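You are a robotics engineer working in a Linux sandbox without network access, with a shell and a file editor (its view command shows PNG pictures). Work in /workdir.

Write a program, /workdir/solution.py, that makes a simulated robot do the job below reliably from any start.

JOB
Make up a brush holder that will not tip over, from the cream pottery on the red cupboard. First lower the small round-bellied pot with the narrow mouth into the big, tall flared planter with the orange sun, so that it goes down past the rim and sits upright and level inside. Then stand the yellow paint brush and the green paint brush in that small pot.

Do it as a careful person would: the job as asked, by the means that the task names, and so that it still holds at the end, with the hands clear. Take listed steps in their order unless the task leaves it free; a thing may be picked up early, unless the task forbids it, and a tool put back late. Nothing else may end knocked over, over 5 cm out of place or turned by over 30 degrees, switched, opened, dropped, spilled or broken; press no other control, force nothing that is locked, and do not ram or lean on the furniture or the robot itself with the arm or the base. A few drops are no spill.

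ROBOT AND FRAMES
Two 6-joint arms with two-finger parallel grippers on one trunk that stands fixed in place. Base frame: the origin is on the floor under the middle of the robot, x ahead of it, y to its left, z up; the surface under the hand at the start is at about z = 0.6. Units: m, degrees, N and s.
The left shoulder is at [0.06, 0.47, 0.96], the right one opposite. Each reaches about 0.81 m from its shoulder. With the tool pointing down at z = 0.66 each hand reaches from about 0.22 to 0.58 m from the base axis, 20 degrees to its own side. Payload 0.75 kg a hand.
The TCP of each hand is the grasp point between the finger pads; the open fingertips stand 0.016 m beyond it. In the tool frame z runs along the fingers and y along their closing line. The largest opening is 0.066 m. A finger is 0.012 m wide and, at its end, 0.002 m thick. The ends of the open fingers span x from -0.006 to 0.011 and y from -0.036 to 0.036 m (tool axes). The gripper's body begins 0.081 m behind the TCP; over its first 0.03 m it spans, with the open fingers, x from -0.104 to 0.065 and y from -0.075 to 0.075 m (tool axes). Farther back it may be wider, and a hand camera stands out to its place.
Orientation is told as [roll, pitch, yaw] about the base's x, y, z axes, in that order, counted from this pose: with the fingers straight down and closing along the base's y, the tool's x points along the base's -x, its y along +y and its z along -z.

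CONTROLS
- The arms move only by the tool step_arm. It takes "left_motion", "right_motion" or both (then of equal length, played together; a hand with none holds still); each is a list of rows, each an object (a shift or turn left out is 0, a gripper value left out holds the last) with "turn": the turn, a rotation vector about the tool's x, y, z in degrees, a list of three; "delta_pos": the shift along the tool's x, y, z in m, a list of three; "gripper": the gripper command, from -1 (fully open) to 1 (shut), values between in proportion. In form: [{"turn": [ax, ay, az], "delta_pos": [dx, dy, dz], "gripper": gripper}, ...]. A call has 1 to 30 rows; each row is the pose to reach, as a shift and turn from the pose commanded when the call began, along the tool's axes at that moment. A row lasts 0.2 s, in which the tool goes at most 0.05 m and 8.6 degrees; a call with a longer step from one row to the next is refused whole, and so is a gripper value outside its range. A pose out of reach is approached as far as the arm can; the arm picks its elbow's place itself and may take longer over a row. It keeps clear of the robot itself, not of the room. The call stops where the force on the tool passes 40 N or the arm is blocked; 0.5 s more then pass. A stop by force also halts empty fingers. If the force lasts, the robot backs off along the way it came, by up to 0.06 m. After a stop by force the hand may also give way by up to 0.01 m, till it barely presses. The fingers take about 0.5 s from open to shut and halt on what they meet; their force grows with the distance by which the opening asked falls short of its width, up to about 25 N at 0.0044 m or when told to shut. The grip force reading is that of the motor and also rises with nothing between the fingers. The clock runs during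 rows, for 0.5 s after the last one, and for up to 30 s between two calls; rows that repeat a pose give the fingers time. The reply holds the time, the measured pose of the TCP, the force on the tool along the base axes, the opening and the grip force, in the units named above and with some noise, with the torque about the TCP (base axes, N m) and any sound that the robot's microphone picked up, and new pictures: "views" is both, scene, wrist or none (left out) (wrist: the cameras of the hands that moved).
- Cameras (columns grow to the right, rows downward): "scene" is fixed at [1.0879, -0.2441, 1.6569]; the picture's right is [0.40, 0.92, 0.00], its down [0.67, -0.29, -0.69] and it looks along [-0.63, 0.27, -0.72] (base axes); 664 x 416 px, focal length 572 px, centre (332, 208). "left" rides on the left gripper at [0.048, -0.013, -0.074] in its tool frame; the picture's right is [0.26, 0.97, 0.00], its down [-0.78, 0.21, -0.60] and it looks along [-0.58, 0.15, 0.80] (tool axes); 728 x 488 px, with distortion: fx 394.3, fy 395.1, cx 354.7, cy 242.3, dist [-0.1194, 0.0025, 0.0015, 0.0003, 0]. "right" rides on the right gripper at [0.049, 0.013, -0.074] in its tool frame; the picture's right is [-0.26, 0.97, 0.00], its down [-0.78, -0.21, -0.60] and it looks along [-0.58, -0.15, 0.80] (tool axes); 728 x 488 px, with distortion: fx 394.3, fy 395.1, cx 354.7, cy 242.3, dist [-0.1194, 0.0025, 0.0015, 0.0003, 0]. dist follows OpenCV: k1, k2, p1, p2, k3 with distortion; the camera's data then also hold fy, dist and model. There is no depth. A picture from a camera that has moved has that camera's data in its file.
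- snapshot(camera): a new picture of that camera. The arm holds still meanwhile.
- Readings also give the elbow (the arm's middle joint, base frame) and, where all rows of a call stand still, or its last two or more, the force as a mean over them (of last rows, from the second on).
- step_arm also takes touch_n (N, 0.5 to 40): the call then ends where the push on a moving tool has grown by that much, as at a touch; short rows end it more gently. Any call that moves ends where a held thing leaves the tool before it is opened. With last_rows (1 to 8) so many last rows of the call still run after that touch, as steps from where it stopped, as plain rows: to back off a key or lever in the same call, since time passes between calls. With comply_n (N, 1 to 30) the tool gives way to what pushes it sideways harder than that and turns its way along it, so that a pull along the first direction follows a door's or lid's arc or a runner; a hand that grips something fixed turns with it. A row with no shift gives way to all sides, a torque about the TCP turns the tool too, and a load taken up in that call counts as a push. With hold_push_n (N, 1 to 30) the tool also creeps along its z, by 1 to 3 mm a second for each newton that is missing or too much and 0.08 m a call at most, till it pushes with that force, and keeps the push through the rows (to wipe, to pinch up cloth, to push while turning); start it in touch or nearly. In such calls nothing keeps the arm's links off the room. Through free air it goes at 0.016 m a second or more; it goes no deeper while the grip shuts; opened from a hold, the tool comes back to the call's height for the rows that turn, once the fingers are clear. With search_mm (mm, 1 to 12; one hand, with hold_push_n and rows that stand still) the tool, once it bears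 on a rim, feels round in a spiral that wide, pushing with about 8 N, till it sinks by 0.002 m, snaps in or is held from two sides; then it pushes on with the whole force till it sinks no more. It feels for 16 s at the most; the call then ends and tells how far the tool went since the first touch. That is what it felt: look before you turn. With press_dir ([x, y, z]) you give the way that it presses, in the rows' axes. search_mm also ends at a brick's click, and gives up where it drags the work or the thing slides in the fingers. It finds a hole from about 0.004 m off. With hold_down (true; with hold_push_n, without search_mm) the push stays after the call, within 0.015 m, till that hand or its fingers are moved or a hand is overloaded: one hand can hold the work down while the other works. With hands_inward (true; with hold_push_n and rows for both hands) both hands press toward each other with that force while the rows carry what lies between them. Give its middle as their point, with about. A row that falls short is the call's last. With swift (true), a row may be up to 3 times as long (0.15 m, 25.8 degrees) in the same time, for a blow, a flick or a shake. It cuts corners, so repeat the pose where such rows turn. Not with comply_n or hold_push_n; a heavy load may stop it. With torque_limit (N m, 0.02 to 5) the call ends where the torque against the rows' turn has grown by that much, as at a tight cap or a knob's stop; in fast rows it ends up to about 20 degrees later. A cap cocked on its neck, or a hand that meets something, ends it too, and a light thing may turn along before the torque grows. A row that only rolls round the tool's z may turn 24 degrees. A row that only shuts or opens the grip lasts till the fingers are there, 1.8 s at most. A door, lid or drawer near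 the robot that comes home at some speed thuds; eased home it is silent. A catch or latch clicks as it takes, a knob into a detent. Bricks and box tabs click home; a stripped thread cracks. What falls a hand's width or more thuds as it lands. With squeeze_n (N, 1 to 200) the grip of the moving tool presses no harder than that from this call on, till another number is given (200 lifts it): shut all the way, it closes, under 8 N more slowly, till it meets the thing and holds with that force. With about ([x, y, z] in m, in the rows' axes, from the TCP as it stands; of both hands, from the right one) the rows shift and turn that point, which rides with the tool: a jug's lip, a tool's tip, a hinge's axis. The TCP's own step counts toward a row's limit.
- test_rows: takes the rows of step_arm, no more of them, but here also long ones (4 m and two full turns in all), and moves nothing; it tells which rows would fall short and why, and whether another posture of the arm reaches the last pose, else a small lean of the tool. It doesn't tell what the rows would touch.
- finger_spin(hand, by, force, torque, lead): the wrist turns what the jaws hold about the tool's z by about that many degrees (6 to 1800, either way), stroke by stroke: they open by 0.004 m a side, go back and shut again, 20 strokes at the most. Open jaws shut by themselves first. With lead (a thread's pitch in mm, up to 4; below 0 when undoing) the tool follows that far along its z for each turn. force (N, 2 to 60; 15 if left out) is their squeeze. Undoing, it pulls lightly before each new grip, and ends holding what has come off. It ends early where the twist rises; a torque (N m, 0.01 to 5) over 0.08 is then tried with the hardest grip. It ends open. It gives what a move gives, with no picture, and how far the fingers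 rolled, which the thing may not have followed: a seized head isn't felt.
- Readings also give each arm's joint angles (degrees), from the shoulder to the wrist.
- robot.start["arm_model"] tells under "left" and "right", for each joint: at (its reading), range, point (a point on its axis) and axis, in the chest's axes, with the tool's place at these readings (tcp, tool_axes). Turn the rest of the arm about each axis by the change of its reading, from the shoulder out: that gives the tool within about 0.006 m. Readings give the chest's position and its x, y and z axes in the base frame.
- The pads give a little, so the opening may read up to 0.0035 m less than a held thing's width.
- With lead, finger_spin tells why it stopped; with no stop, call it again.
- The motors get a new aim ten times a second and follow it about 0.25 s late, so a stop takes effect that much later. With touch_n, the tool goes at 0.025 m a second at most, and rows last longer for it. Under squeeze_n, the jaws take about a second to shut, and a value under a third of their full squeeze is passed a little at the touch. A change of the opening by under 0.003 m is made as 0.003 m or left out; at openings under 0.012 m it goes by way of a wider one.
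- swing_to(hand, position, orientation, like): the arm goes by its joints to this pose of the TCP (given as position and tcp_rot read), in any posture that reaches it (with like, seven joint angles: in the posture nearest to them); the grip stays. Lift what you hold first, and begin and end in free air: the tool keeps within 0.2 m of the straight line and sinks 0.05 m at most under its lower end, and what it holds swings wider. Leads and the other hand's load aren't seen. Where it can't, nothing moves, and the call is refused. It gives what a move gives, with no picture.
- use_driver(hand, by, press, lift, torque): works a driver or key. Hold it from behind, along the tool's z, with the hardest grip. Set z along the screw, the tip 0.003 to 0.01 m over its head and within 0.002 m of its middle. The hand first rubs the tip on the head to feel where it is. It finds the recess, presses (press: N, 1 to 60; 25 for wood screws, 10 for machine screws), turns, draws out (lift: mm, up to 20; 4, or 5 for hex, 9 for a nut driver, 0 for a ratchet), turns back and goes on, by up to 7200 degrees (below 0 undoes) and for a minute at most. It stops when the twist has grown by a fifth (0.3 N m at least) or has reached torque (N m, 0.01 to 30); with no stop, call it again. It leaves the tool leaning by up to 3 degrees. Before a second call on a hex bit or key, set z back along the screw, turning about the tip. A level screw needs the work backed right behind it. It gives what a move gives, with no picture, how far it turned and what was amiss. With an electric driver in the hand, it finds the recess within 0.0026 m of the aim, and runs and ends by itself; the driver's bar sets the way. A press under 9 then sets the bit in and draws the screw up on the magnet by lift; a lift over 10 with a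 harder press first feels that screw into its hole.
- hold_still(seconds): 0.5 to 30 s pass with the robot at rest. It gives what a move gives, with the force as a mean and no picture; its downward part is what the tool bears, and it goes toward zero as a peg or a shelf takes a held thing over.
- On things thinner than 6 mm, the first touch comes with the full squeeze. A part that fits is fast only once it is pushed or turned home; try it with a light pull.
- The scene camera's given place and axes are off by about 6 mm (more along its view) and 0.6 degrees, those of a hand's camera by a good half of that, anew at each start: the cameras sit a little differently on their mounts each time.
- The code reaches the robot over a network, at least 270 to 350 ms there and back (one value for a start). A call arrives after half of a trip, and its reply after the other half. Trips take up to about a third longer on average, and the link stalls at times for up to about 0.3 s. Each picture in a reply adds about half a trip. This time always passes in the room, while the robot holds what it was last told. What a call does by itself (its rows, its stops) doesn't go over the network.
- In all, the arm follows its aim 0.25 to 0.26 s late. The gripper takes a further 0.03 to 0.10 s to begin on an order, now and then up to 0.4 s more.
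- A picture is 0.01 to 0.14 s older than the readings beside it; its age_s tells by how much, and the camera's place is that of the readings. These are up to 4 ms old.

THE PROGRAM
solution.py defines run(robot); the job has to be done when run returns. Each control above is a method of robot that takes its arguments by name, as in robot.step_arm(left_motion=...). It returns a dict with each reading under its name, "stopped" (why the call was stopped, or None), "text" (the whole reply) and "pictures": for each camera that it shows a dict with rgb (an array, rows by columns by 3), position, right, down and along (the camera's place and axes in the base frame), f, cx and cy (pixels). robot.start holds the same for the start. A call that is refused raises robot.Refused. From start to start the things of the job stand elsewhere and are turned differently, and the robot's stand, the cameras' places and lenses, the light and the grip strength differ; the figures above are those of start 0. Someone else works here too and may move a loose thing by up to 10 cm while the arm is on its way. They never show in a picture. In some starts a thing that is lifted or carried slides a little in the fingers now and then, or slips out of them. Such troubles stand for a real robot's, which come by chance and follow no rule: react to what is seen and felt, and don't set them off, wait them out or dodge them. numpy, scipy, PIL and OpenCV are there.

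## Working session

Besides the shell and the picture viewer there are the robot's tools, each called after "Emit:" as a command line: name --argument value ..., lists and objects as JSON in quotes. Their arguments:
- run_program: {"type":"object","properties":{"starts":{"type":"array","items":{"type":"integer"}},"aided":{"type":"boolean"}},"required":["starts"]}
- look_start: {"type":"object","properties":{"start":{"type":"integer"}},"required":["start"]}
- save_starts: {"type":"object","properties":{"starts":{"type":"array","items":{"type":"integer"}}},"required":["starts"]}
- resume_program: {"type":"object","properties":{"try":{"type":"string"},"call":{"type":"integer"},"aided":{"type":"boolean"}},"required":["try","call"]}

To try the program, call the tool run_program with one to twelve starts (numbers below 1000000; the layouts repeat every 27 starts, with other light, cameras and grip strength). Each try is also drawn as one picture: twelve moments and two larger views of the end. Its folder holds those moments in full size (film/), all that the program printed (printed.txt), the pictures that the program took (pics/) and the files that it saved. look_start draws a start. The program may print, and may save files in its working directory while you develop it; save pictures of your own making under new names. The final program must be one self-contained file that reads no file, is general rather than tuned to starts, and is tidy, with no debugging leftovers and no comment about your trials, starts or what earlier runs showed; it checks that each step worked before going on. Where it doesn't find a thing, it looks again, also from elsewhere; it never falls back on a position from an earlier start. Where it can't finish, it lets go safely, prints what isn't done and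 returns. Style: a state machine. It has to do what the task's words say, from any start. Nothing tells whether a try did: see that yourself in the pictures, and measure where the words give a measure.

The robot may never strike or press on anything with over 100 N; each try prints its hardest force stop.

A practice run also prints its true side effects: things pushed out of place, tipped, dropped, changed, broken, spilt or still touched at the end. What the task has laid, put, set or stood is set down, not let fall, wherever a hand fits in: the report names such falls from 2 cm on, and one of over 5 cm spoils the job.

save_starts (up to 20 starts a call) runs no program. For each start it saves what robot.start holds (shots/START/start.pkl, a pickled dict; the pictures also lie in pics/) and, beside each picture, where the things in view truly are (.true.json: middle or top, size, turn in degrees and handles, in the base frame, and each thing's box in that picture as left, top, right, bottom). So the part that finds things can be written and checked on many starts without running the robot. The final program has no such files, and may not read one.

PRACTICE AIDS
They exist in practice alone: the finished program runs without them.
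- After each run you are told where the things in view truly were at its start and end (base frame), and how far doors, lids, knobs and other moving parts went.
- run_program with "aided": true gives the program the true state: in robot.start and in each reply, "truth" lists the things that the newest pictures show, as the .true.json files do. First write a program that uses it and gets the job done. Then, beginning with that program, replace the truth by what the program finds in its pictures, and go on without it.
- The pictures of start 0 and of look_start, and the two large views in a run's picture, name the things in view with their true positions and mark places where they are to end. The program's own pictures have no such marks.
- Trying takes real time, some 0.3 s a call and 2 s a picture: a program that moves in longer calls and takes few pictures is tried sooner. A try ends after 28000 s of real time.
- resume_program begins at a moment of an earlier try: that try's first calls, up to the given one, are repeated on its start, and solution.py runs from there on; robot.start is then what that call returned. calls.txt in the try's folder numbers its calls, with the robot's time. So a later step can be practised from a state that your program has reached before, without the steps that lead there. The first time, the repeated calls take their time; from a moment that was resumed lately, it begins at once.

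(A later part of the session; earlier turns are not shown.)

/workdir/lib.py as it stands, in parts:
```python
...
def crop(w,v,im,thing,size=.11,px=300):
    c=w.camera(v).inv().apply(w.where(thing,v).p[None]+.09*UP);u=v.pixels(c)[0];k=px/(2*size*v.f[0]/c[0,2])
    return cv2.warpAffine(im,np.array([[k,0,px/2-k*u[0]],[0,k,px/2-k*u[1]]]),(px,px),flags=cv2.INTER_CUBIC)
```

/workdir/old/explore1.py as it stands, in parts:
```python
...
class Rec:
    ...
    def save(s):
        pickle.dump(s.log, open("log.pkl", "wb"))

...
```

View /workdir/t.png

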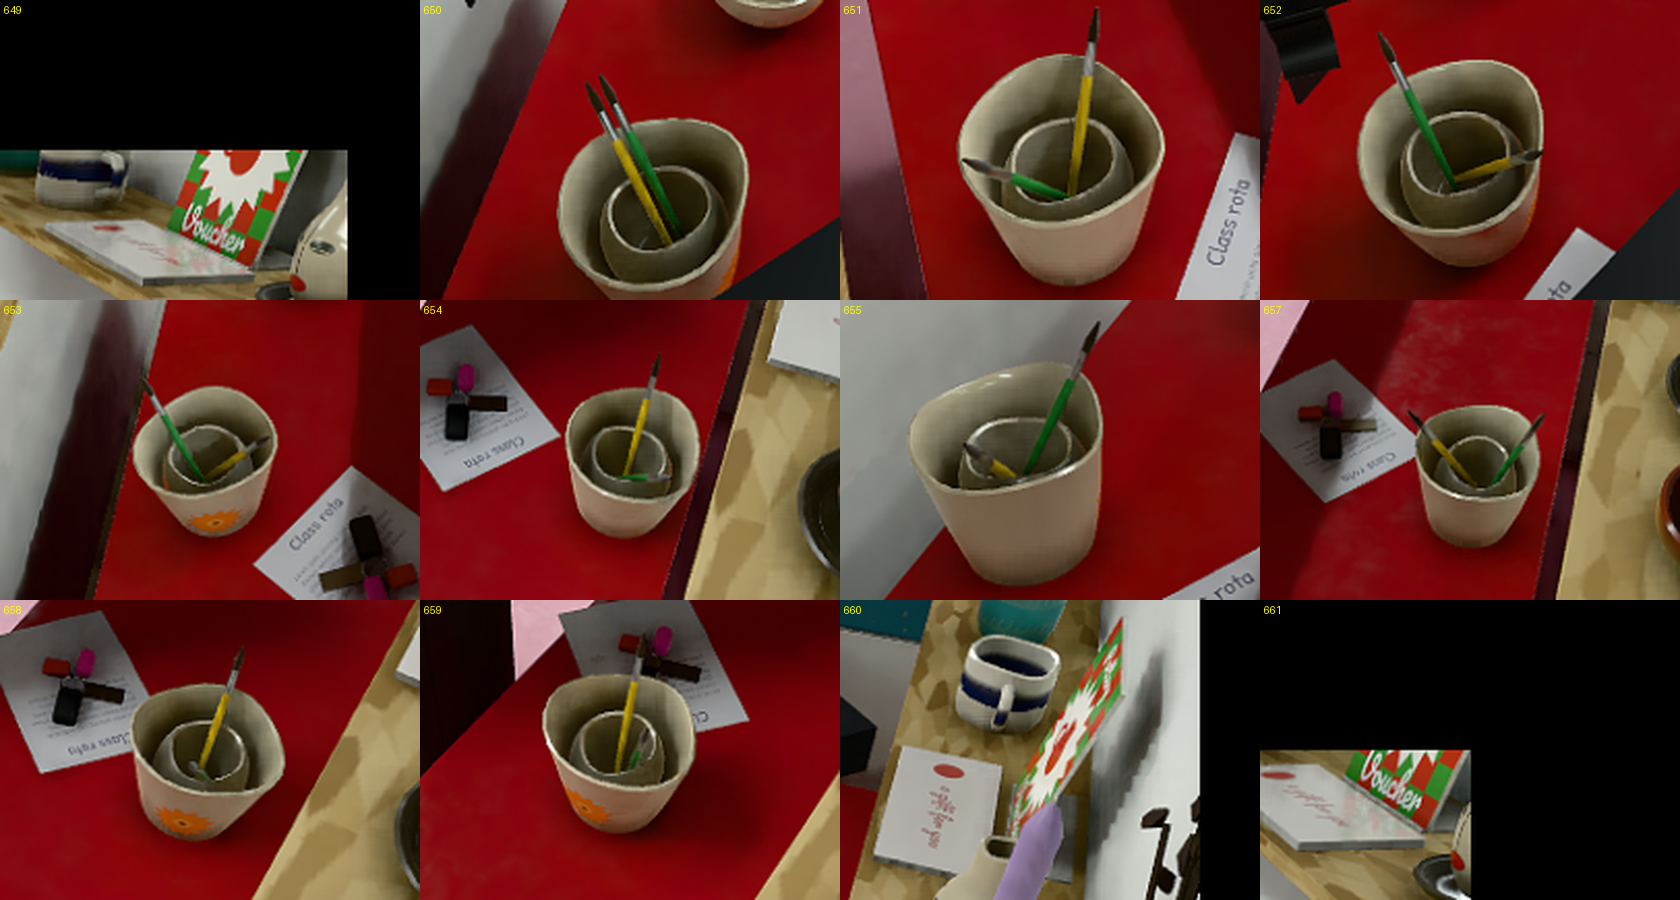

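```bash
cd /workdir && cat > endw.py <<'EOF'
"""last hand picture of each run (and with -s the last scene picture too) -> t.png"""
import sys,glob
from PIL import Image, ImageDraw
args=[a for a in sys.argv[1:] if a!='-s'];ds=sorted(sum((glob.glob(f'runs/{a}*') for a in args),[]))
W,H=420,282;F=[]
for d in ds:
    F.append((d,sorted(glob.glob(d+'/pics/*_left.png')+glob.glob(d+'/pics/*_right.png'))[-1]))
    if '-s' in sys.argv:F.append((d,sorted(glob.glob(d+'/pics/*_scene.png'))[-1]))
im=Image.new('RGB',(W*4,H*((len(F)+3)//4)))
for i,(d,f) in enumerate(F):
    a=Image.open(f).convert('RGB').point(lambda v:255*(v/255)**.75)
    if 'scene' not in f:a=a.crop((120,0,620,336))
    c=a.resize((W,H),Image.LANCZOS);ImageDraw.Draw(c).text((4,4),d.split('start')[1]+' '+f.split('/')[-1],fill='yellow');im.paste(c,((i%4)*W,(i//4)*H))
im.save('t.png')
EOF
python3 endw.py -s 056_start649 056_start660 056_start661 056_start657; grep -n -i -E "left the tool|stopped" runs/056_start657/calls.txt | head; sed -n 1,200p runs/056_start657/calls.txt | cut -c1-110 | sed -n 40,80p
```

```text
40 106.4 s step_arm
41 107.6 s step_arm
42 109.3 s step_arm
43 110.3 s step_arm
44 112.5 s step_arm
45 114.3 s step_arm
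46 115.9 s step_arm
47 119.0 s step_arm
48 120.0 s step_arm
49 123.4 s step_arm
50 124.4 s step_arm
51 132.0 s step_arm
52 135.7 s step_arm
53 136.7 s step_arm
54 139.1 s step_arm
55 141.0 s step_arm
56 142.0 s step_arm
57 145.1 s step_arm
58 147.6 s step_arm
59 149.0 s step_arm
60 151.2 s step_arm
61 152.3 s step_arm
62 160.5 s step_arm
63 161.5 s step_arm
64 164.1 s step_arm
65 165.1 s step_arm
66 168.8 s step_arm
67 169.9 s step_arm
68 171.9 s step_arm
69 174.1 s step_arm
70 178.2 s step_arm
71 179.3 s step_arm
72 182.4 s step_arm
73 183.4 s step_arm
74 192.7 s step_arm
75 193.7 s step_arm
76 195.6 s step_arm
77 197.8 s step_arm
78 199.5 s step_arm
79 200.5 s step_arm
80 203.0 s step_arm
```

View /workdir/t.png

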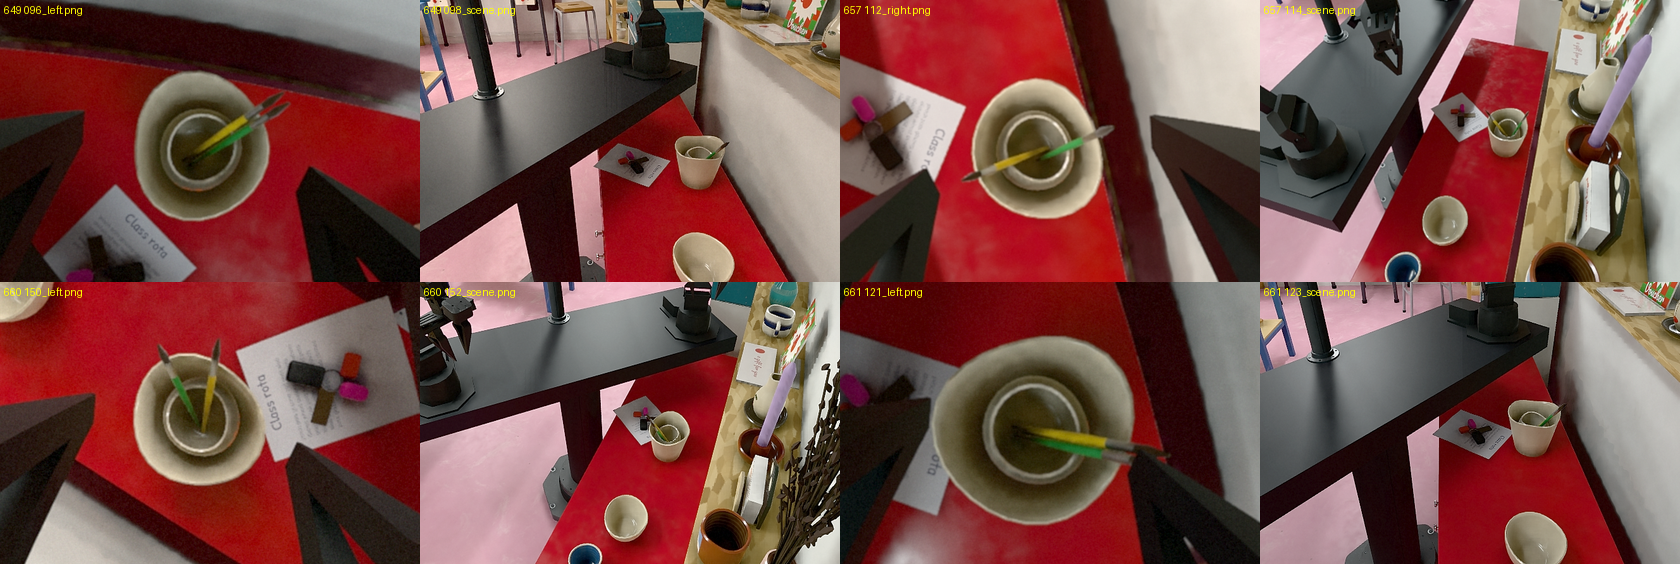

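Emit:
run_program --starts '[662,663,664,665,666,667,668,669,670,671,672,673]'

```text
start 662: the program ran to its end; ended at 303 s after 117 calls; force stops 0; side effects: none; picture: runs/057_start662/film.png
truly, at the start (base frame, m): sun pinch pot middle [0.491, 0.131, 0.641], turned 129.0 degrees; sun planter top [0.384, 0.213, 0.607], turned 44.0 degrees; paint brush middle [0.355, -0.045, 0.604], turned -76.0 degrees; paint brush middle [0.483, 0.286, 0.604], turned 120.0 degrees; envelope pack middle [0.499, 0.389, 1.024], turned -45.0 degrees; voucher stand middle [0.554, 0.451, 1.105], turned -45.0 degrees; saucer middle [0.654, 0.287, 1.03], turned -53.0 degrees; sun planter middle [0.384, 0.213, 0.657], turned 44.0 degrees; cream bud vase middle [0.654, 0.287, 1.078], turned -53.0 degrees; key bunch middle [0.183, 0.234, 0.61], turned -25.0 degrees; sun bowl middle [0.555, -0.019, 0.636], turned -65.0 degrees; candle holder middle [0.736, 0.205, 1.039], turned -45.0 degrees; rota sheet middle [0.174, 0.227, 0.601], its own corners [[0.06, 0.292, 0.601], [0.08, 0.134, 0.6], [0.289, 0.161, 0.605], [0.267, 0.32, 0.6]], 100% lying open
truly, at the end (base frame, m): sun pinch pot middle [0.394, 0.175, 0.648], turned 156.0 degrees; sun planter top [0.392, 0.178, 0.607], turned 38.0 degrees; paint brush middle [0.365, 0.167, 0.69], turned -155.0 degrees; sun cup top [0.394, 0.175, 0.614], turned 156.0 degrees; paint brush middle [0.413, 0.197, 0.69], turned 61.0 degrees; envelope pack middle [0.499, 0.389, 1.024], turned -45.0 degrees; voucher stand middle [0.554, 0.451, 1.105], turned -45.0 degrees; cream bud vase middle [0.654, 0.287, 1.078], turned -53.0 degrees; saucer middle [0.654, 0.287, 1.03], turned -53.0 degrees
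truly, parts that move: red cupboard right door turns from 0 (shut) to 110 (open) degrees: 0 at the start, 0 to 0 on the way, 0 at the end
Done: the pot sits in the planter and both brushes stand in it

start 663: the program ran to its end; ended at 228 s after 85 calls; force stops 0; side effects: none; picture: runs/057_start663/film.png
truly, at the start (base frame, m): sun pinch pot middle [0.378, -0.057, 0.641], turned -98.0 degrees; sun planter top [0.454, 0.137, 0.607], turned -5.0 degrees; paint brush middle [0.222, 0.021, 0.604], turned 120.0 degrees; sun cup top [0.378, -0.057, 0.607], turned -98.0 degrees; paint brush middle [0.525, -0.134, 0.604], turned -60.0 degrees; candle holder middle [0.665, -0.175, 1.039], turned -90.0 degrees; envelope pack middle [0.628, 0.122, 1.024], turned -90.0 degrees; card pack middle [0.662, -0.294, 1.059], turned -90.0 degrees; saucer middle [0.665, -0.06, 1.03], turned -98.0 degrees; card holder middle [0.661, -0.294, 1.072], turned -90.0 degrees; candle middle [0.665, -0.175, 1.135], turned -90.0 degrees; cream bud vase middle [0.665, -0.06, 1.078], turned -98.0 degrees; terracotta cup middle [0.625, -0.408, 1.054], turned -98.0 degrees; sun planter middle [0.454, 0.137, 0.657], turned -5.0 degrees; sun bowl middle [0.379, -0.206, 0.636], turned -110.0 degrees; striped mug middle [0.66, 0.29, 1.051], turned -90.0 degrees
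truly, at the end (base frame, m): sun pinch pot middle [0.455, 0.138, 0.648], turned -7.0 degrees; sun planter top [0.454, 0.137, 0.607], turned -5.0 degrees; paint brush middle [0.483, 0.125, 0.702], turned -25.0 degrees; sun cup top [0.455, 0.138, 0.614], turned -7.0 degrees; paint brush middle [0.424, 0.146, 0.701], turned 155.0 degrees; terracotta cup middle [0.625, -0.408, 1.054], turned -98.0 degrees; striped mug middle [0.66, 0.29, 1.051], turned -90.0 degrees; card pack middle [0.662, -0.294, 1.059], turned -90.0 degrees; glazed vase middle [0.66, 0.45, 1.086], turned 43.0 degrees; card holder middle [0.661, -0.294, 1.072], turned -90.0 degrees; envelope pack middle [0.628, 0.122, 1.024], turned -90.0 degrees; candle middle [0.665, -0.175, 1.135], turned -90.0 degrees; candle holder middle [0.665, -0.175, 1.039], turned -90.0 degrees; pink bud vase middle [0.69, -0.483, 1.096], turned -98.0 degrees
truly, parts that move: red cupboard right door turns from 0 (shut) to 110 (open) degrees: 0 at the start, 0 to 0 on the way, 0 at the end
Done: the pot sits in the planter and both brushes stand in it

start 664: the program ran to its end; ended at 223 s after 90 calls; force stops 0; side effects: none; picture: runs/057_start664/film.png
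truly, at the start (base frame, m): sun pinch pot middle [0.438, 0.066, 0.641], turned 43.0 degrees; sun planter top [0.365, 0.205, 0.607], turned -53.0 degrees; paint brush middle [0.286, 0.002, 0.604], turned 118.0 degrees; sun cup top [0.438, 0.066, 0.607], turned 43.0 degrees; paint brush middle [0.577, 0.164, 0.604], turned 129.0 degrees; envelope pack middle [0.499, 0.389, 1.024], turned -45.0 degrees; striped mug middle [0.403, 0.53, 1.051], turned -45.0 degrees; voucher stand middle [0.554, 0.451, 1.105], turned -45.0 degrees; saucer middle [0.654, 0.287, 1.03], turned -53.0 degrees; cream bud vase middle [0.654, 0.287, 1.078], turned -53.0 degrees; sun planter middle [0.365, 0.205, 0.657], turned -53.0 degrees; candle holder middle [0.736, 0.205, 1.039], turned -45.0 degrees; glazed vase middle [0.29, 0.643, 1.086], turned 88.0 degrees; key bunch middle [0.183, 0.234, 0.61], turned -25.0 degrees; sun bowl middle [0.555, -0.019, 0.636], turned -65.0 degrees; rota sheet middle [0.174, 0.227, 0.601], its own corners [[0.06, 0.292, 0.601], [0.08, 0.134, 0.6], [0.289, 0.161, 0.605], [0.267, 0.32, 0.6]], 100% lying open
truly, at the end (base frame, m): sun pinch pot middle [0.368, 0.203, 0.648], turned 77.0 degrees; sun planter top [0.365, 0.205, 0.607], turned -53.0 degrees; paint brush middle [0.395, 0.192, 0.689], turned -13.0 degrees; sun cup top [0.368, 0.203, 0.614], turned 77.0 degrees; paint brush middle [0.344, 0.222, 0.691], turned 152.0 degrees; striped mug middle [0.403, 0.53, 1.051], turned -45.0 degrees; envelope pack middle [0.499, 0.389, 1.024], turned -45.0 degrees; glazed vase middle [0.29, 0.643, 1.086], turned 88.0 degrees; voucher stand middle [0.554, 0.451, 1.105], turned -45.0 degrees; cream bud vase middle [0.654, 0.287, 1.078], turned -53.0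 degrees; saucer middle [0.654, 0.287, 1.03], turned -53.0 degrees
truly, parts that move: red cupboard right door turns from 0 (shut) to 110 (open) degrees: 0 at the start, 0 to 0 on the way, 0 at the end
Done: the pot sits in the planter and both brushes stand in it

start 665: the program ran to its end; ended at 254 s after 104 calls; force stops 0; side effects: none; picture: runs/057_start665/film.png
truly, at the start (base frame, m): sun pinch pot middle [0.413, 0.121, 0.641], turned -53.0 degrees; sun planter top [0.359, 0.305, 0.607], turned -124.0 degrees; paint brush middle [0.277, 0.042, 0.604], turned 125.0 degrees; paint brush middle [0.547, 0.209, 0.604], turned -21.0 degrees; envelope pack middle [0.464, 0.424, 1.024], turned -45.0 degrees; sun planter middle [0.359, 0.305, 0.657], turned -124.0 degrees; striped mug middle [0.368, 0.565, 1.051], turned -45.0 degrees; saucer middle [0.618, 0.322, 1.03], turned -53.0 degrees; voucher stand middle [0.519, 0.487, 1.105], turned -45.0 degrees; cream bud vase middle [0.618, 0.322, 1.078], turned -53.0 degrees; sun bowl middle [0.52, 0.017, 0.636], turned -65.0 degrees; candle holder middle [0.7, 0.24, 1.039], turned -45.0 degrees; key bunch middle [0.148, 0.269, 0.61], turned -25.0 degrees; rota sheet middle [0.139, 0.262, 0.601], its own corners [[0.024, 0.328, 0.601], [0.045, 0.169, 0.6], [0.253, 0.197, 0.605], [0.232, 0.355, 0.6]], 100% lying open; doodled cup middle [0.587, -0.134, 0.635], turned -53.0 degrees
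truly, at the end (base frame, m): sun pinch pot middle [0.363, 0.305, 0.648], turned 29.0 degrees; sun planter top [0.359, 0.305, 0.607], turned -124.0 degrees; paint brush middle [0.393, 0.298, 0.691], turned 0.0 degrees; sun cup top [0.363, 0.305, 0.614], turned 29.0 degrees; paint brush middle [0.339, 0.288, 0.69], turned -134.0 degrees; envelope pack middle [0.464, 0.424, 1.024], turned -45.0 degrees; striped mug middle [0.368, 0.565, 1.051], turned -45.0 degrees; voucher stand middle [0.519, 0.487, 1.105], turned -45.0 degrees; cream bud vase middle [0.618, 0.322, 1.078], turned -53.0 degrees; saucer middle [0.618, 0.322, 1.03], turned -53.0 degrees; sun planter middle [0.359, 0.305, 0.656], turned -124.0 degrees
truly, parts that move: red cupboard right door turns from 0 (shut) to 110 (open) degrees: 0 at the start, 0 to 0 on the way, 0 at the end
Setback: the green brush is not between the fingers
Done: the pot sits in the planter and both brushes stand in it

start 666: the program ran to its end; ended at 282 s after 115 calls; force stops 0; side effects: none; picture: runs/057_start666/film.png
truly, at the start (base frame, m): sun pinch pot middle [0.454, 0.158, 0.641], turned -43.0 degrees; sun planter top [0.33, 0.241, 0.607], turned -53.0 degrees; paint brush middle [0.398, -0.037, 0.604], turned -58.0 degrees; paint brush middle [0.528, 0.23, 0.604], turned -37.0 degrees; envelope pack middle [0.464, 0.424, 1.024], turned -45.0 degrees; striped mug middle [0.368, 0.565, 1.051], turned -45.0 degrees; voucher stand middle [0.519, 0.487, 1.105], turned -45.0 degrees; saucer middle [0.618, 0.322, 1.03], turned -53.0 degrees; cream bud vase middle [0.618, 0.322, 1.078], turned -53.0 degrees; sun bowl middle [0.52, 0.017, 0.636], turned -65.0 degrees; sun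 planter middle [0.33, 0.241, 0.657], turned -53.0 degrees; candle holder middle [0.7, 0.24, 1.039], turned -45.0 degrees; candle middle [0.7, 0.24, 1.135], turned -45.0 degrees; doodled cup middle [0.587, -0.134, 0.635], turned -53.0 degrees
truly, at the end (base frame, m): sun pinch pot middle [0.331, 0.239, 0.648], turned 5.0 degrees; sun planter top [0.33, 0.241, 0.607], turned -53.0 degrees; paint brush middle [0.36, 0.24, 0.689], turned 0.0 degrees; sun cup top [0.331, 0.239, 0.614], turned 5.0 degrees; paint brush middle [0.36, 0.231, 0.692], turned 1.0 degrees; envelope pack middle [0.464, 0.424, 1.024], turned -45.0 degrees; voucher stand middle [0.519, 0.487, 1.105], turned -45.0 degrees; cream bud vase middle [0.618, 0.322, 1.078], turned -53.0 degrees
Done: the pot sits in the planter and both brushes stand in it

start 667: the program ran to its end; ended at 346 s after 155 calls; force stops 0; side effects: none; picture: runs/057_start667/film.png
truly, at the start (base frame, m): sun pinch pot middle [0.449, 0.085, 0.641], turned -53.0 degrees; sun planter top [0.365, 0.205, 0.607], turned -53.0 degrees; paint brush middle [0.373, -0.068, 0.604], turned 103.0 degrees; paint brush middle [0.491, 0.262, 0.604], turned -46.0 degrees; envelope pack middle [0.499, 0.389, 1.024], turned -45.0 degrees; voucher stand middle [0.554, 0.451, 1.105], turned -45.0 degrees; saucer middle [0.654, 0.287, 1.03], turned -53.0 degrees; cream bud vase middle [0.654, 0.287, 1.078], turned -53.0 degrees; sun planter middle [0.365, 0.205, 0.657], turned -53.0 degrees; candle holder middle [0.736, 0.205, 1.039], turned -45.0 degrees; sun bowl middle [0.555, -0.019, 0.636], turned -65.0 degrees; key bunch middle [0.183, 0.234, 0.61], turned -25.0 degrees; rota sheet middle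 [0.174, 0.227, 0.601], its own corners [[0.06, 0.292, 0.601], [0.08, 0.134, 0.6], [0.289, 0.161, 0.605], [0.267, 0.32, 0.6]], 100% lying open
truly, at the end (base frame, m): sun pinch pot middle [0.366, 0.202, 0.648], turned -13.0 degrees; sun planter top [0.365, 0.205, 0.607], turned -53.0 degrees; paint brush middle [0.395, 0.193, 0.69], turned -12.0 degrees; sun cup top [0.366, 0.202, 0.614], turned -13.0 degrees; paint brush middle [0.354, 0.231, 0.701], turned 131.0 degrees; envelope pack middle [0.499, 0.389, 1.024], turned -45.0 degrees; voucher stand middle [0.554, 0.451, 1.105], turned -45.0 degrees; cream bud vase middle [0.654, 0.287, 1.078], turned -53.0 degrees; saucer middle [0.654, 0.287, 1.03], turned -53.0 degrees
truly, parts that move: red cupboard right door turns from 0 (shut) to 110 (open) degrees: 0 at the start, 0 to 0 on the way, 0 at the end
Setback: the yellow brush is not between the fingers
Setback: the left arm stopped in row 6 (left hand): the held thing left the tool; the commanded pose is now the measured one
Setback: the left arm stopped in row 7 (left hand): the held thing left the tool; the commanded pose is now the measured one
Done: the pot sits in the planter and both brushes stand in it

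start 668: the program ran to its end; ended at 285 s after 116 calls; force stops 0; side effects: none; picture: runs/057_start668/film.png
truly, at the start (base frame, m): sun pinch pot middle [0.401, -0.208, 0.641], turned 88.0 degrees; sun planter top [0.523, 0.015, 0.607], turned -53.0 degrees; paint brush middle [0.237, -0.134, 0.604], turned -81.0 degrees; sun cup top [0.401, -0.208, 0.607], turned 88.0 degrees; paint brush middle [0.56, -0.316, 0.604], turned 78.0 degrees; candle holder middle [0.715, -0.325, 1.039], turned -90.0 degrees; sun bowl middle [0.429, -0.356, 0.636], turned -110.0 degrees; envelope pack middle [0.678, -0.028, 1.024], turned -90.0 degrees; saucer middle [0.715, -0.21, 1.03], turned -98.0 degrees; cream bud vase middle [0.715, -0.21, 1.078], turned -98.0 degrees; doodled cup middle [0.37, -0.51, 0.635], turned -98.0 degrees; sun planter middle [0.523, 0.015, 0.657], turned -53.0 degrees; key bunch middle [0.345, 0.086, 0.61], turned -70.0 degrees; rota sheet middle [0.333, 0.087, 0.601], its own corners [[0.299, 0.215, 0.601], [0.202, 0.088, 0.6], [0.368, -0.04, 0.605], [0.465, 0.087, 0.6]], 100% lying open
truly, at the end (base frame, m): sun pinch pot middle [0.517, 0.04, 0.648], turned 164.0 degrees; sun planter top [0.516, 0.039, 0.607], turned -46.0 degrees; paint brush middle [0.493, 0.056, 0.689], turned 148.0 degrees; sun cup top [0.517, 0.04, 0.614], turned 164.0 degrees; paint brush middle [0.533, 0.014, 0.691], turned -41.0 degrees
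Done: the pot sits in the planter and both brushes stand in it

start 669: the program ran to its end; ended at 207 s after 80 calls; force stops 0; side effects: none; picture: runs/057_start669/film.png
truly, at the start (base frame, m): sun pinch pot middle [0.378, -0.307, 0.641], turned -98.0 degrees; paint brush middle [0.241, -0.406, 0.604], turned 86.0 degrees; sun cup top [0.378, -0.307, 0.607], turned -98.0 degrees; paint brush middle [0.518, -0.371, 0.604], turned -78.0 degrees; key bunch middle [0.295, -0.014, 0.61], turned -70.0 degrees; rota sheet middle [0.283, -0.013, 0.601], its own corners [[0.249, 0.115, 0.601], [0.152, -0.012, 0.6], [0.318, -0.14, 0.605], [0.415, -0.013, 0.6]], 100% lying open; candle holder middle [0.665, -0.425, 1.039], turned -90.0 degrees; envelope pack middle [0.628, -0.128, 1.024], turned -90.0 degrees; sun planter middle [0.484, -0.116, 0.657], turned 152.0 degrees; card pack middle [0.662, -0.543, 1.059], turned -90.0 degrees; sun bowl middle [0.379, -0.456, 0.636], turned -110.0 degrees; saucer middle [0.665, -0.309, 1.03], turned -98.0 degrees; candle middle [0.665, -0.425, 1.135], turned -90.0 degrees; card holder middle [0.661, -0.543, 1.072], turned -90.0 degrees; cream bud vase middle [0.665, -0.309, 1.078], turned -98.0 degrees; striped mug middle [0.66, 0.04, 1.051], turned -90.0 degrees
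truly, at the end (base frame, m): sun pinch pot middle [0.487, -0.114, 0.648], turned 164.0 degrees; paint brush middle [0.458, -0.109, 0.689], turned 171.0 degrees; paint brush middle [0.518, -0.117, 0.692], turned 12.0 degrees; cream bud vase middle [0.665, -0.309, 1.078], turned -98.0 degrees; saucer middle [0.665, -0.309, 1.03], turned -98.0 degrees; candle middle [0.665, -0.425, 1.135], turned -90.0 degrees; candle holder middle [0.665, -0.425, 1.039], turned -90.0 degrees; glazed vase middle [0.66, 0.2, 1.086], turned 43.0 degrees; envelope pack middle [0.628, -0.128, 1.024], turned -90.0 degrees; card pack middle [0.662, -0.543, 1.059], turned -90.0 degrees; card holder middle [0.661, -0.543, 1.072], turned -90.0 degrees
Done: the pot sits in the planter and both brushes stand in it

start 670: the program ran to its end; ended at 253 s after 108 calls; force stops 0; side effects: none; picture: runs/057_start670/film.png
truly, at the start (base frame, m): sun pinch pot middle [0.413, 0.121, 0.641], turned -53.0 degrees; sun planter top [0.33, 0.241, 0.607], turned -53.0 degrees; paint brush middle [0.403, -0.059, 0.604], turned -34.0 degrees; sun cup top [0.413, 0.121, 0.607], turned -53.0 degrees; paint brush middle [0.569, 0.162, 0.604], turned 132.0 degrees; envelope pack middle [0.464, 0.424, 1.024], turned -45.0 degrees; cream bud vase middle [0.618, 0.322, 1.078], turned -53.0 degrees; sun planter middle [0.33, 0.241, 0.657], turned -53.0 degrees; candle holder middle [0.7, 0.241, 1.039], turned -45.0 degrees; sun bowl middle [0.52, 0.017, 0.636], turned -65.0 degrees; candle middle [0.7, 0.241, 1.135], turned -45.0 degrees; rota sheet middle [0.139, 0.262, 0.601], its own corners [[0.024, 0.328, 0.601], [0.045, 0.169, 0.6], [0.253, 0.197, 0.605], [0.232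, 0.355, 0.6]], 100% lying open; doodled cup middle [0.587, -0.134, 0.635], turned -53.0 degrees; card holder middle [0.781, 0.154, 1.072], turned -45.0 degrees
truly, at the end (base frame, m): sun pinch pot middle [0.334, 0.24, 0.648], turned 33.0 degrees; sun planter top [0.33, 0.241, 0.607], turned -53.0 degrees; paint brush middle [0.363, 0.242, 0.69], turned 8.0 degrees; sun cup top [0.334, 0.24, 0.614], turned 33.0 degrees; paint brush middle [0.362, 0.25, 0.691], turned 7.0 degrees; envelope pack middle [0.464, 0.424, 1.024], turned -45.0 degrees; voucher stand middle [0.519, 0.487, 1.105], turned -45.0 degrees
truly, parts that move: red cupboard right door turns from 0 (shut) to 110 (open) degrees: 0 at the start, 0 to 0 on the way, 0 at the end
Done: the pot sits in the planter and both brushes stand in it

start 671: the program ran to its end; ended at 217 s after 83 calls; force stops 0; side effects: none; picture: runs/057_start671/film.png
truly, at the start (base frame, m): sun pinch pot middle [0.343, -0.205, 0.641], turned -3.0 degrees; paint brush middle [0.249, -0.282, 0.604], turned 73.0 degrees; sun cup top [0.343, -0.205, 0.607], turned -3.0 degrees; paint brush middle [0.538, -0.324, 0.604], turned -101.0 degrees; card pack middle [0.662, -0.444, 1.059], turned -90.0 degrees; terracotta cup middle [0.625, -0.558, 1.054], turned -98.0 degrees; card holder middle [0.661, -0.444, 1.072], turned -90.0 degrees; candle holder middle [0.665, -0.325, 1.039], turned -90.0 degrees; candle middle [0.665, -0.325, 1.135], turned -90.0 degrees; saucer middle [0.665, -0.21, 1.03], turned -98.0 degrees; cream bud vase middle [0.665, -0.21, 1.078], turned -98.0 degrees; key bunch middle [0.295, 0.086, 0.61], turned -70.0 degrees; sun planter middle [0.502, -0.038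, 0.657], turned -116.0 degrees; rota sheet middle [0.283, 0.087, 0.601], its own corners [[0.249, 0.215, 0.601], [0.152, 0.088, 0.6], [0.318, -0.04, 0.605], [0.415, 0.087, 0.6]], 100% lying open; envelope pack middle [0.628, -0.028, 1.024], turned -90.0 degrees; sun bowl middle [0.379, -0.356, 0.636], turned -110.0 degrees
truly, at the end (base frame, m): sun pinch pot middle [0.502, -0.037, 0.648], turned -52.0 degrees; paint brush middle [0.473, -0.029, 0.691], turned 155.0 degrees; paint brush middle [0.516, -0.063, 0.691], turned -75.0 degrees; candle holder middle [0.665, -0.325, 1.039], turned -90.0 degrees; candle middle [0.665, -0.325, 1.135], turned -90.0 degrees; card pack middle [0.662, -0.444, 1.059], turned -90.0 degrees; card holder middle [0.661, -0.444, 1.072], turned -90.0 degrees; terracotta cup middle [0.625, -0.558, 1.054], turned -98.0 degrees; cream bud vase middle [0.665, -0.21, 1.078], turned -98.0 degrees; saucer middle [0.665, -0.21, 1.03], turned -98.0 degrees
Done: the pot sits in the planter and both brushes stand in it

start 672: the program ran to its end; ended at 202 s after 81 calls; force stops 0; side effects: none; picture: runs/057_start672/film.png
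truly, at the start (base frame, m): sun pinch pot middle [0.413, 0.121, 0.641], turned -53.0 degrees; sun planter top [0.357, 0.364, 0.607], turned -146.0 degrees; paint brush middle [0.282, -0.009, 0.604], turned 145.0 degrees; paint brush middle [0.424, 0.27, 0.604], turned 53.0 degrees; envelope pack middle [0.464, 0.424, 1.024], turned -45.0 degrees; striped mug middle [0.368, 0.566, 1.051], turned -45.0 degrees; sun planter middle [0.357, 0.364, 0.657], turned -146.0 degrees; sun bowl middle [0.52, 0.017, 0.636], turned -65.0 degrees; key bunch middle [0.147, 0.269, 0.61], turned -25.0 degrees; rota sheet middle [0.139, 0.262, 0.601], its own corners [[0.024, 0.328, 0.601], [0.045, 0.169, 0.6], [0.253, 0.197, 0.605], [0.232, 0.355, 0.6]], 100% lying open; doodled cup middle [0.587, -0.134, 0.635], turned -53.0 degrees
truly, at the end (base frame, m): sun pinch pot middle [0.357, 0.365, 0.648], turned 70.0 degrees; sun planter top [0.357, 0.364, 0.607], turned -146.0 degrees; paint brush middle [0.369, 0.337, 0.69], turned -76.0 degrees; sun cup top [0.357, 0.365, 0.614], turned 70.0 degrees; paint brush middle [0.335, 0.384, 0.691], turned 125.0 degrees; envelope pack middle [0.464, 0.424, 1.024], turned -45.0 degrees; striped mug middle [0.368, 0.566, 1.051], turned -45.0 degrees; sun planter middle [0.357, 0.364, 0.656], turned -146.0 degrees; candle middle [0.7, 0.241, 1.135], turned -45.0 degrees; candle holder middle [0.7, 0.241, 1.039], turned -45.0 degrees
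Done: the pot sits in the planter and both brushes stand in it

start 673: the program ran to its end; ended at 222 s after 91 calls; force stops 0; side effects: none; picture: runs/057_start673/film.png
truly, at the start (base frame, m): sun pinch pot middle [0.428, -0.257, 0.641], turned -98.0 degrees; paint brush middle [0.255, -0.265, 0.604], turned -108.0 degrees; sun cup top [0.428, -0.257, 0.607], turned -98.0 degrees; paint brush middle [0.558, -0.293, 0.604], turned 84.0 degrees; key bunch middle [0.345, 0.036, 0.61], turned -70.0 degrees; rota sheet middle [0.333, 0.037, 0.601], its own corners [[0.299, 0.165, 0.601], [0.202, 0.038, 0.6], [0.368, -0.09, 0.605], [0.465, 0.037, 0.6]], 100% lying open; sun bowl middle [0.429, -0.406, 0.636], turned -110.0 degrees; candle holder middle [0.715, -0.375, 1.039], turned -90.0 degrees; sun planter middle [0.527, -0.07, 0.657], turned -127.0 degrees; card pack middle [0.712, -0.493, 1.059], turned -90.0 degrees; card holder middle [0.711, -0.493, 1.072], turned -90.0 degrees; saucer middle [0.715, -0.259, 1.03], turned -98.0 degrees; doodled cup middle [0.37, -0.56, 0.635], turned -98.0 degrees; candle middle [0.715, -0.375, 1.135], turned -90.0 degrees; cream bud vase middle [0.715, -0.259, 1.078], turned -98.0 degrees; envelope pack middle [0.678, -0.078, 1.024], turned -90.0 degrees
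truly, at the end (base frame, m): sun pinch pot middle [0.53, -0.071, 0.648], turned -154.0 degrees; paint brush middle [0.509, -0.052, 0.69], turned 141.0 degrees; paint brush middle [0.538, -0.101, 0.692], turned -57.0 degrees
truly, parts that move: red cupboard right door turns from 0 (shut) to 110 (open) degrees: 0 at the start, 0 to 0 on the way, 0 at the end
Done: the pot sits in the planter and both brushes stand in it
```

```bash
cd /workdir; python3 endw.py 057
```

```text
(no output)
```

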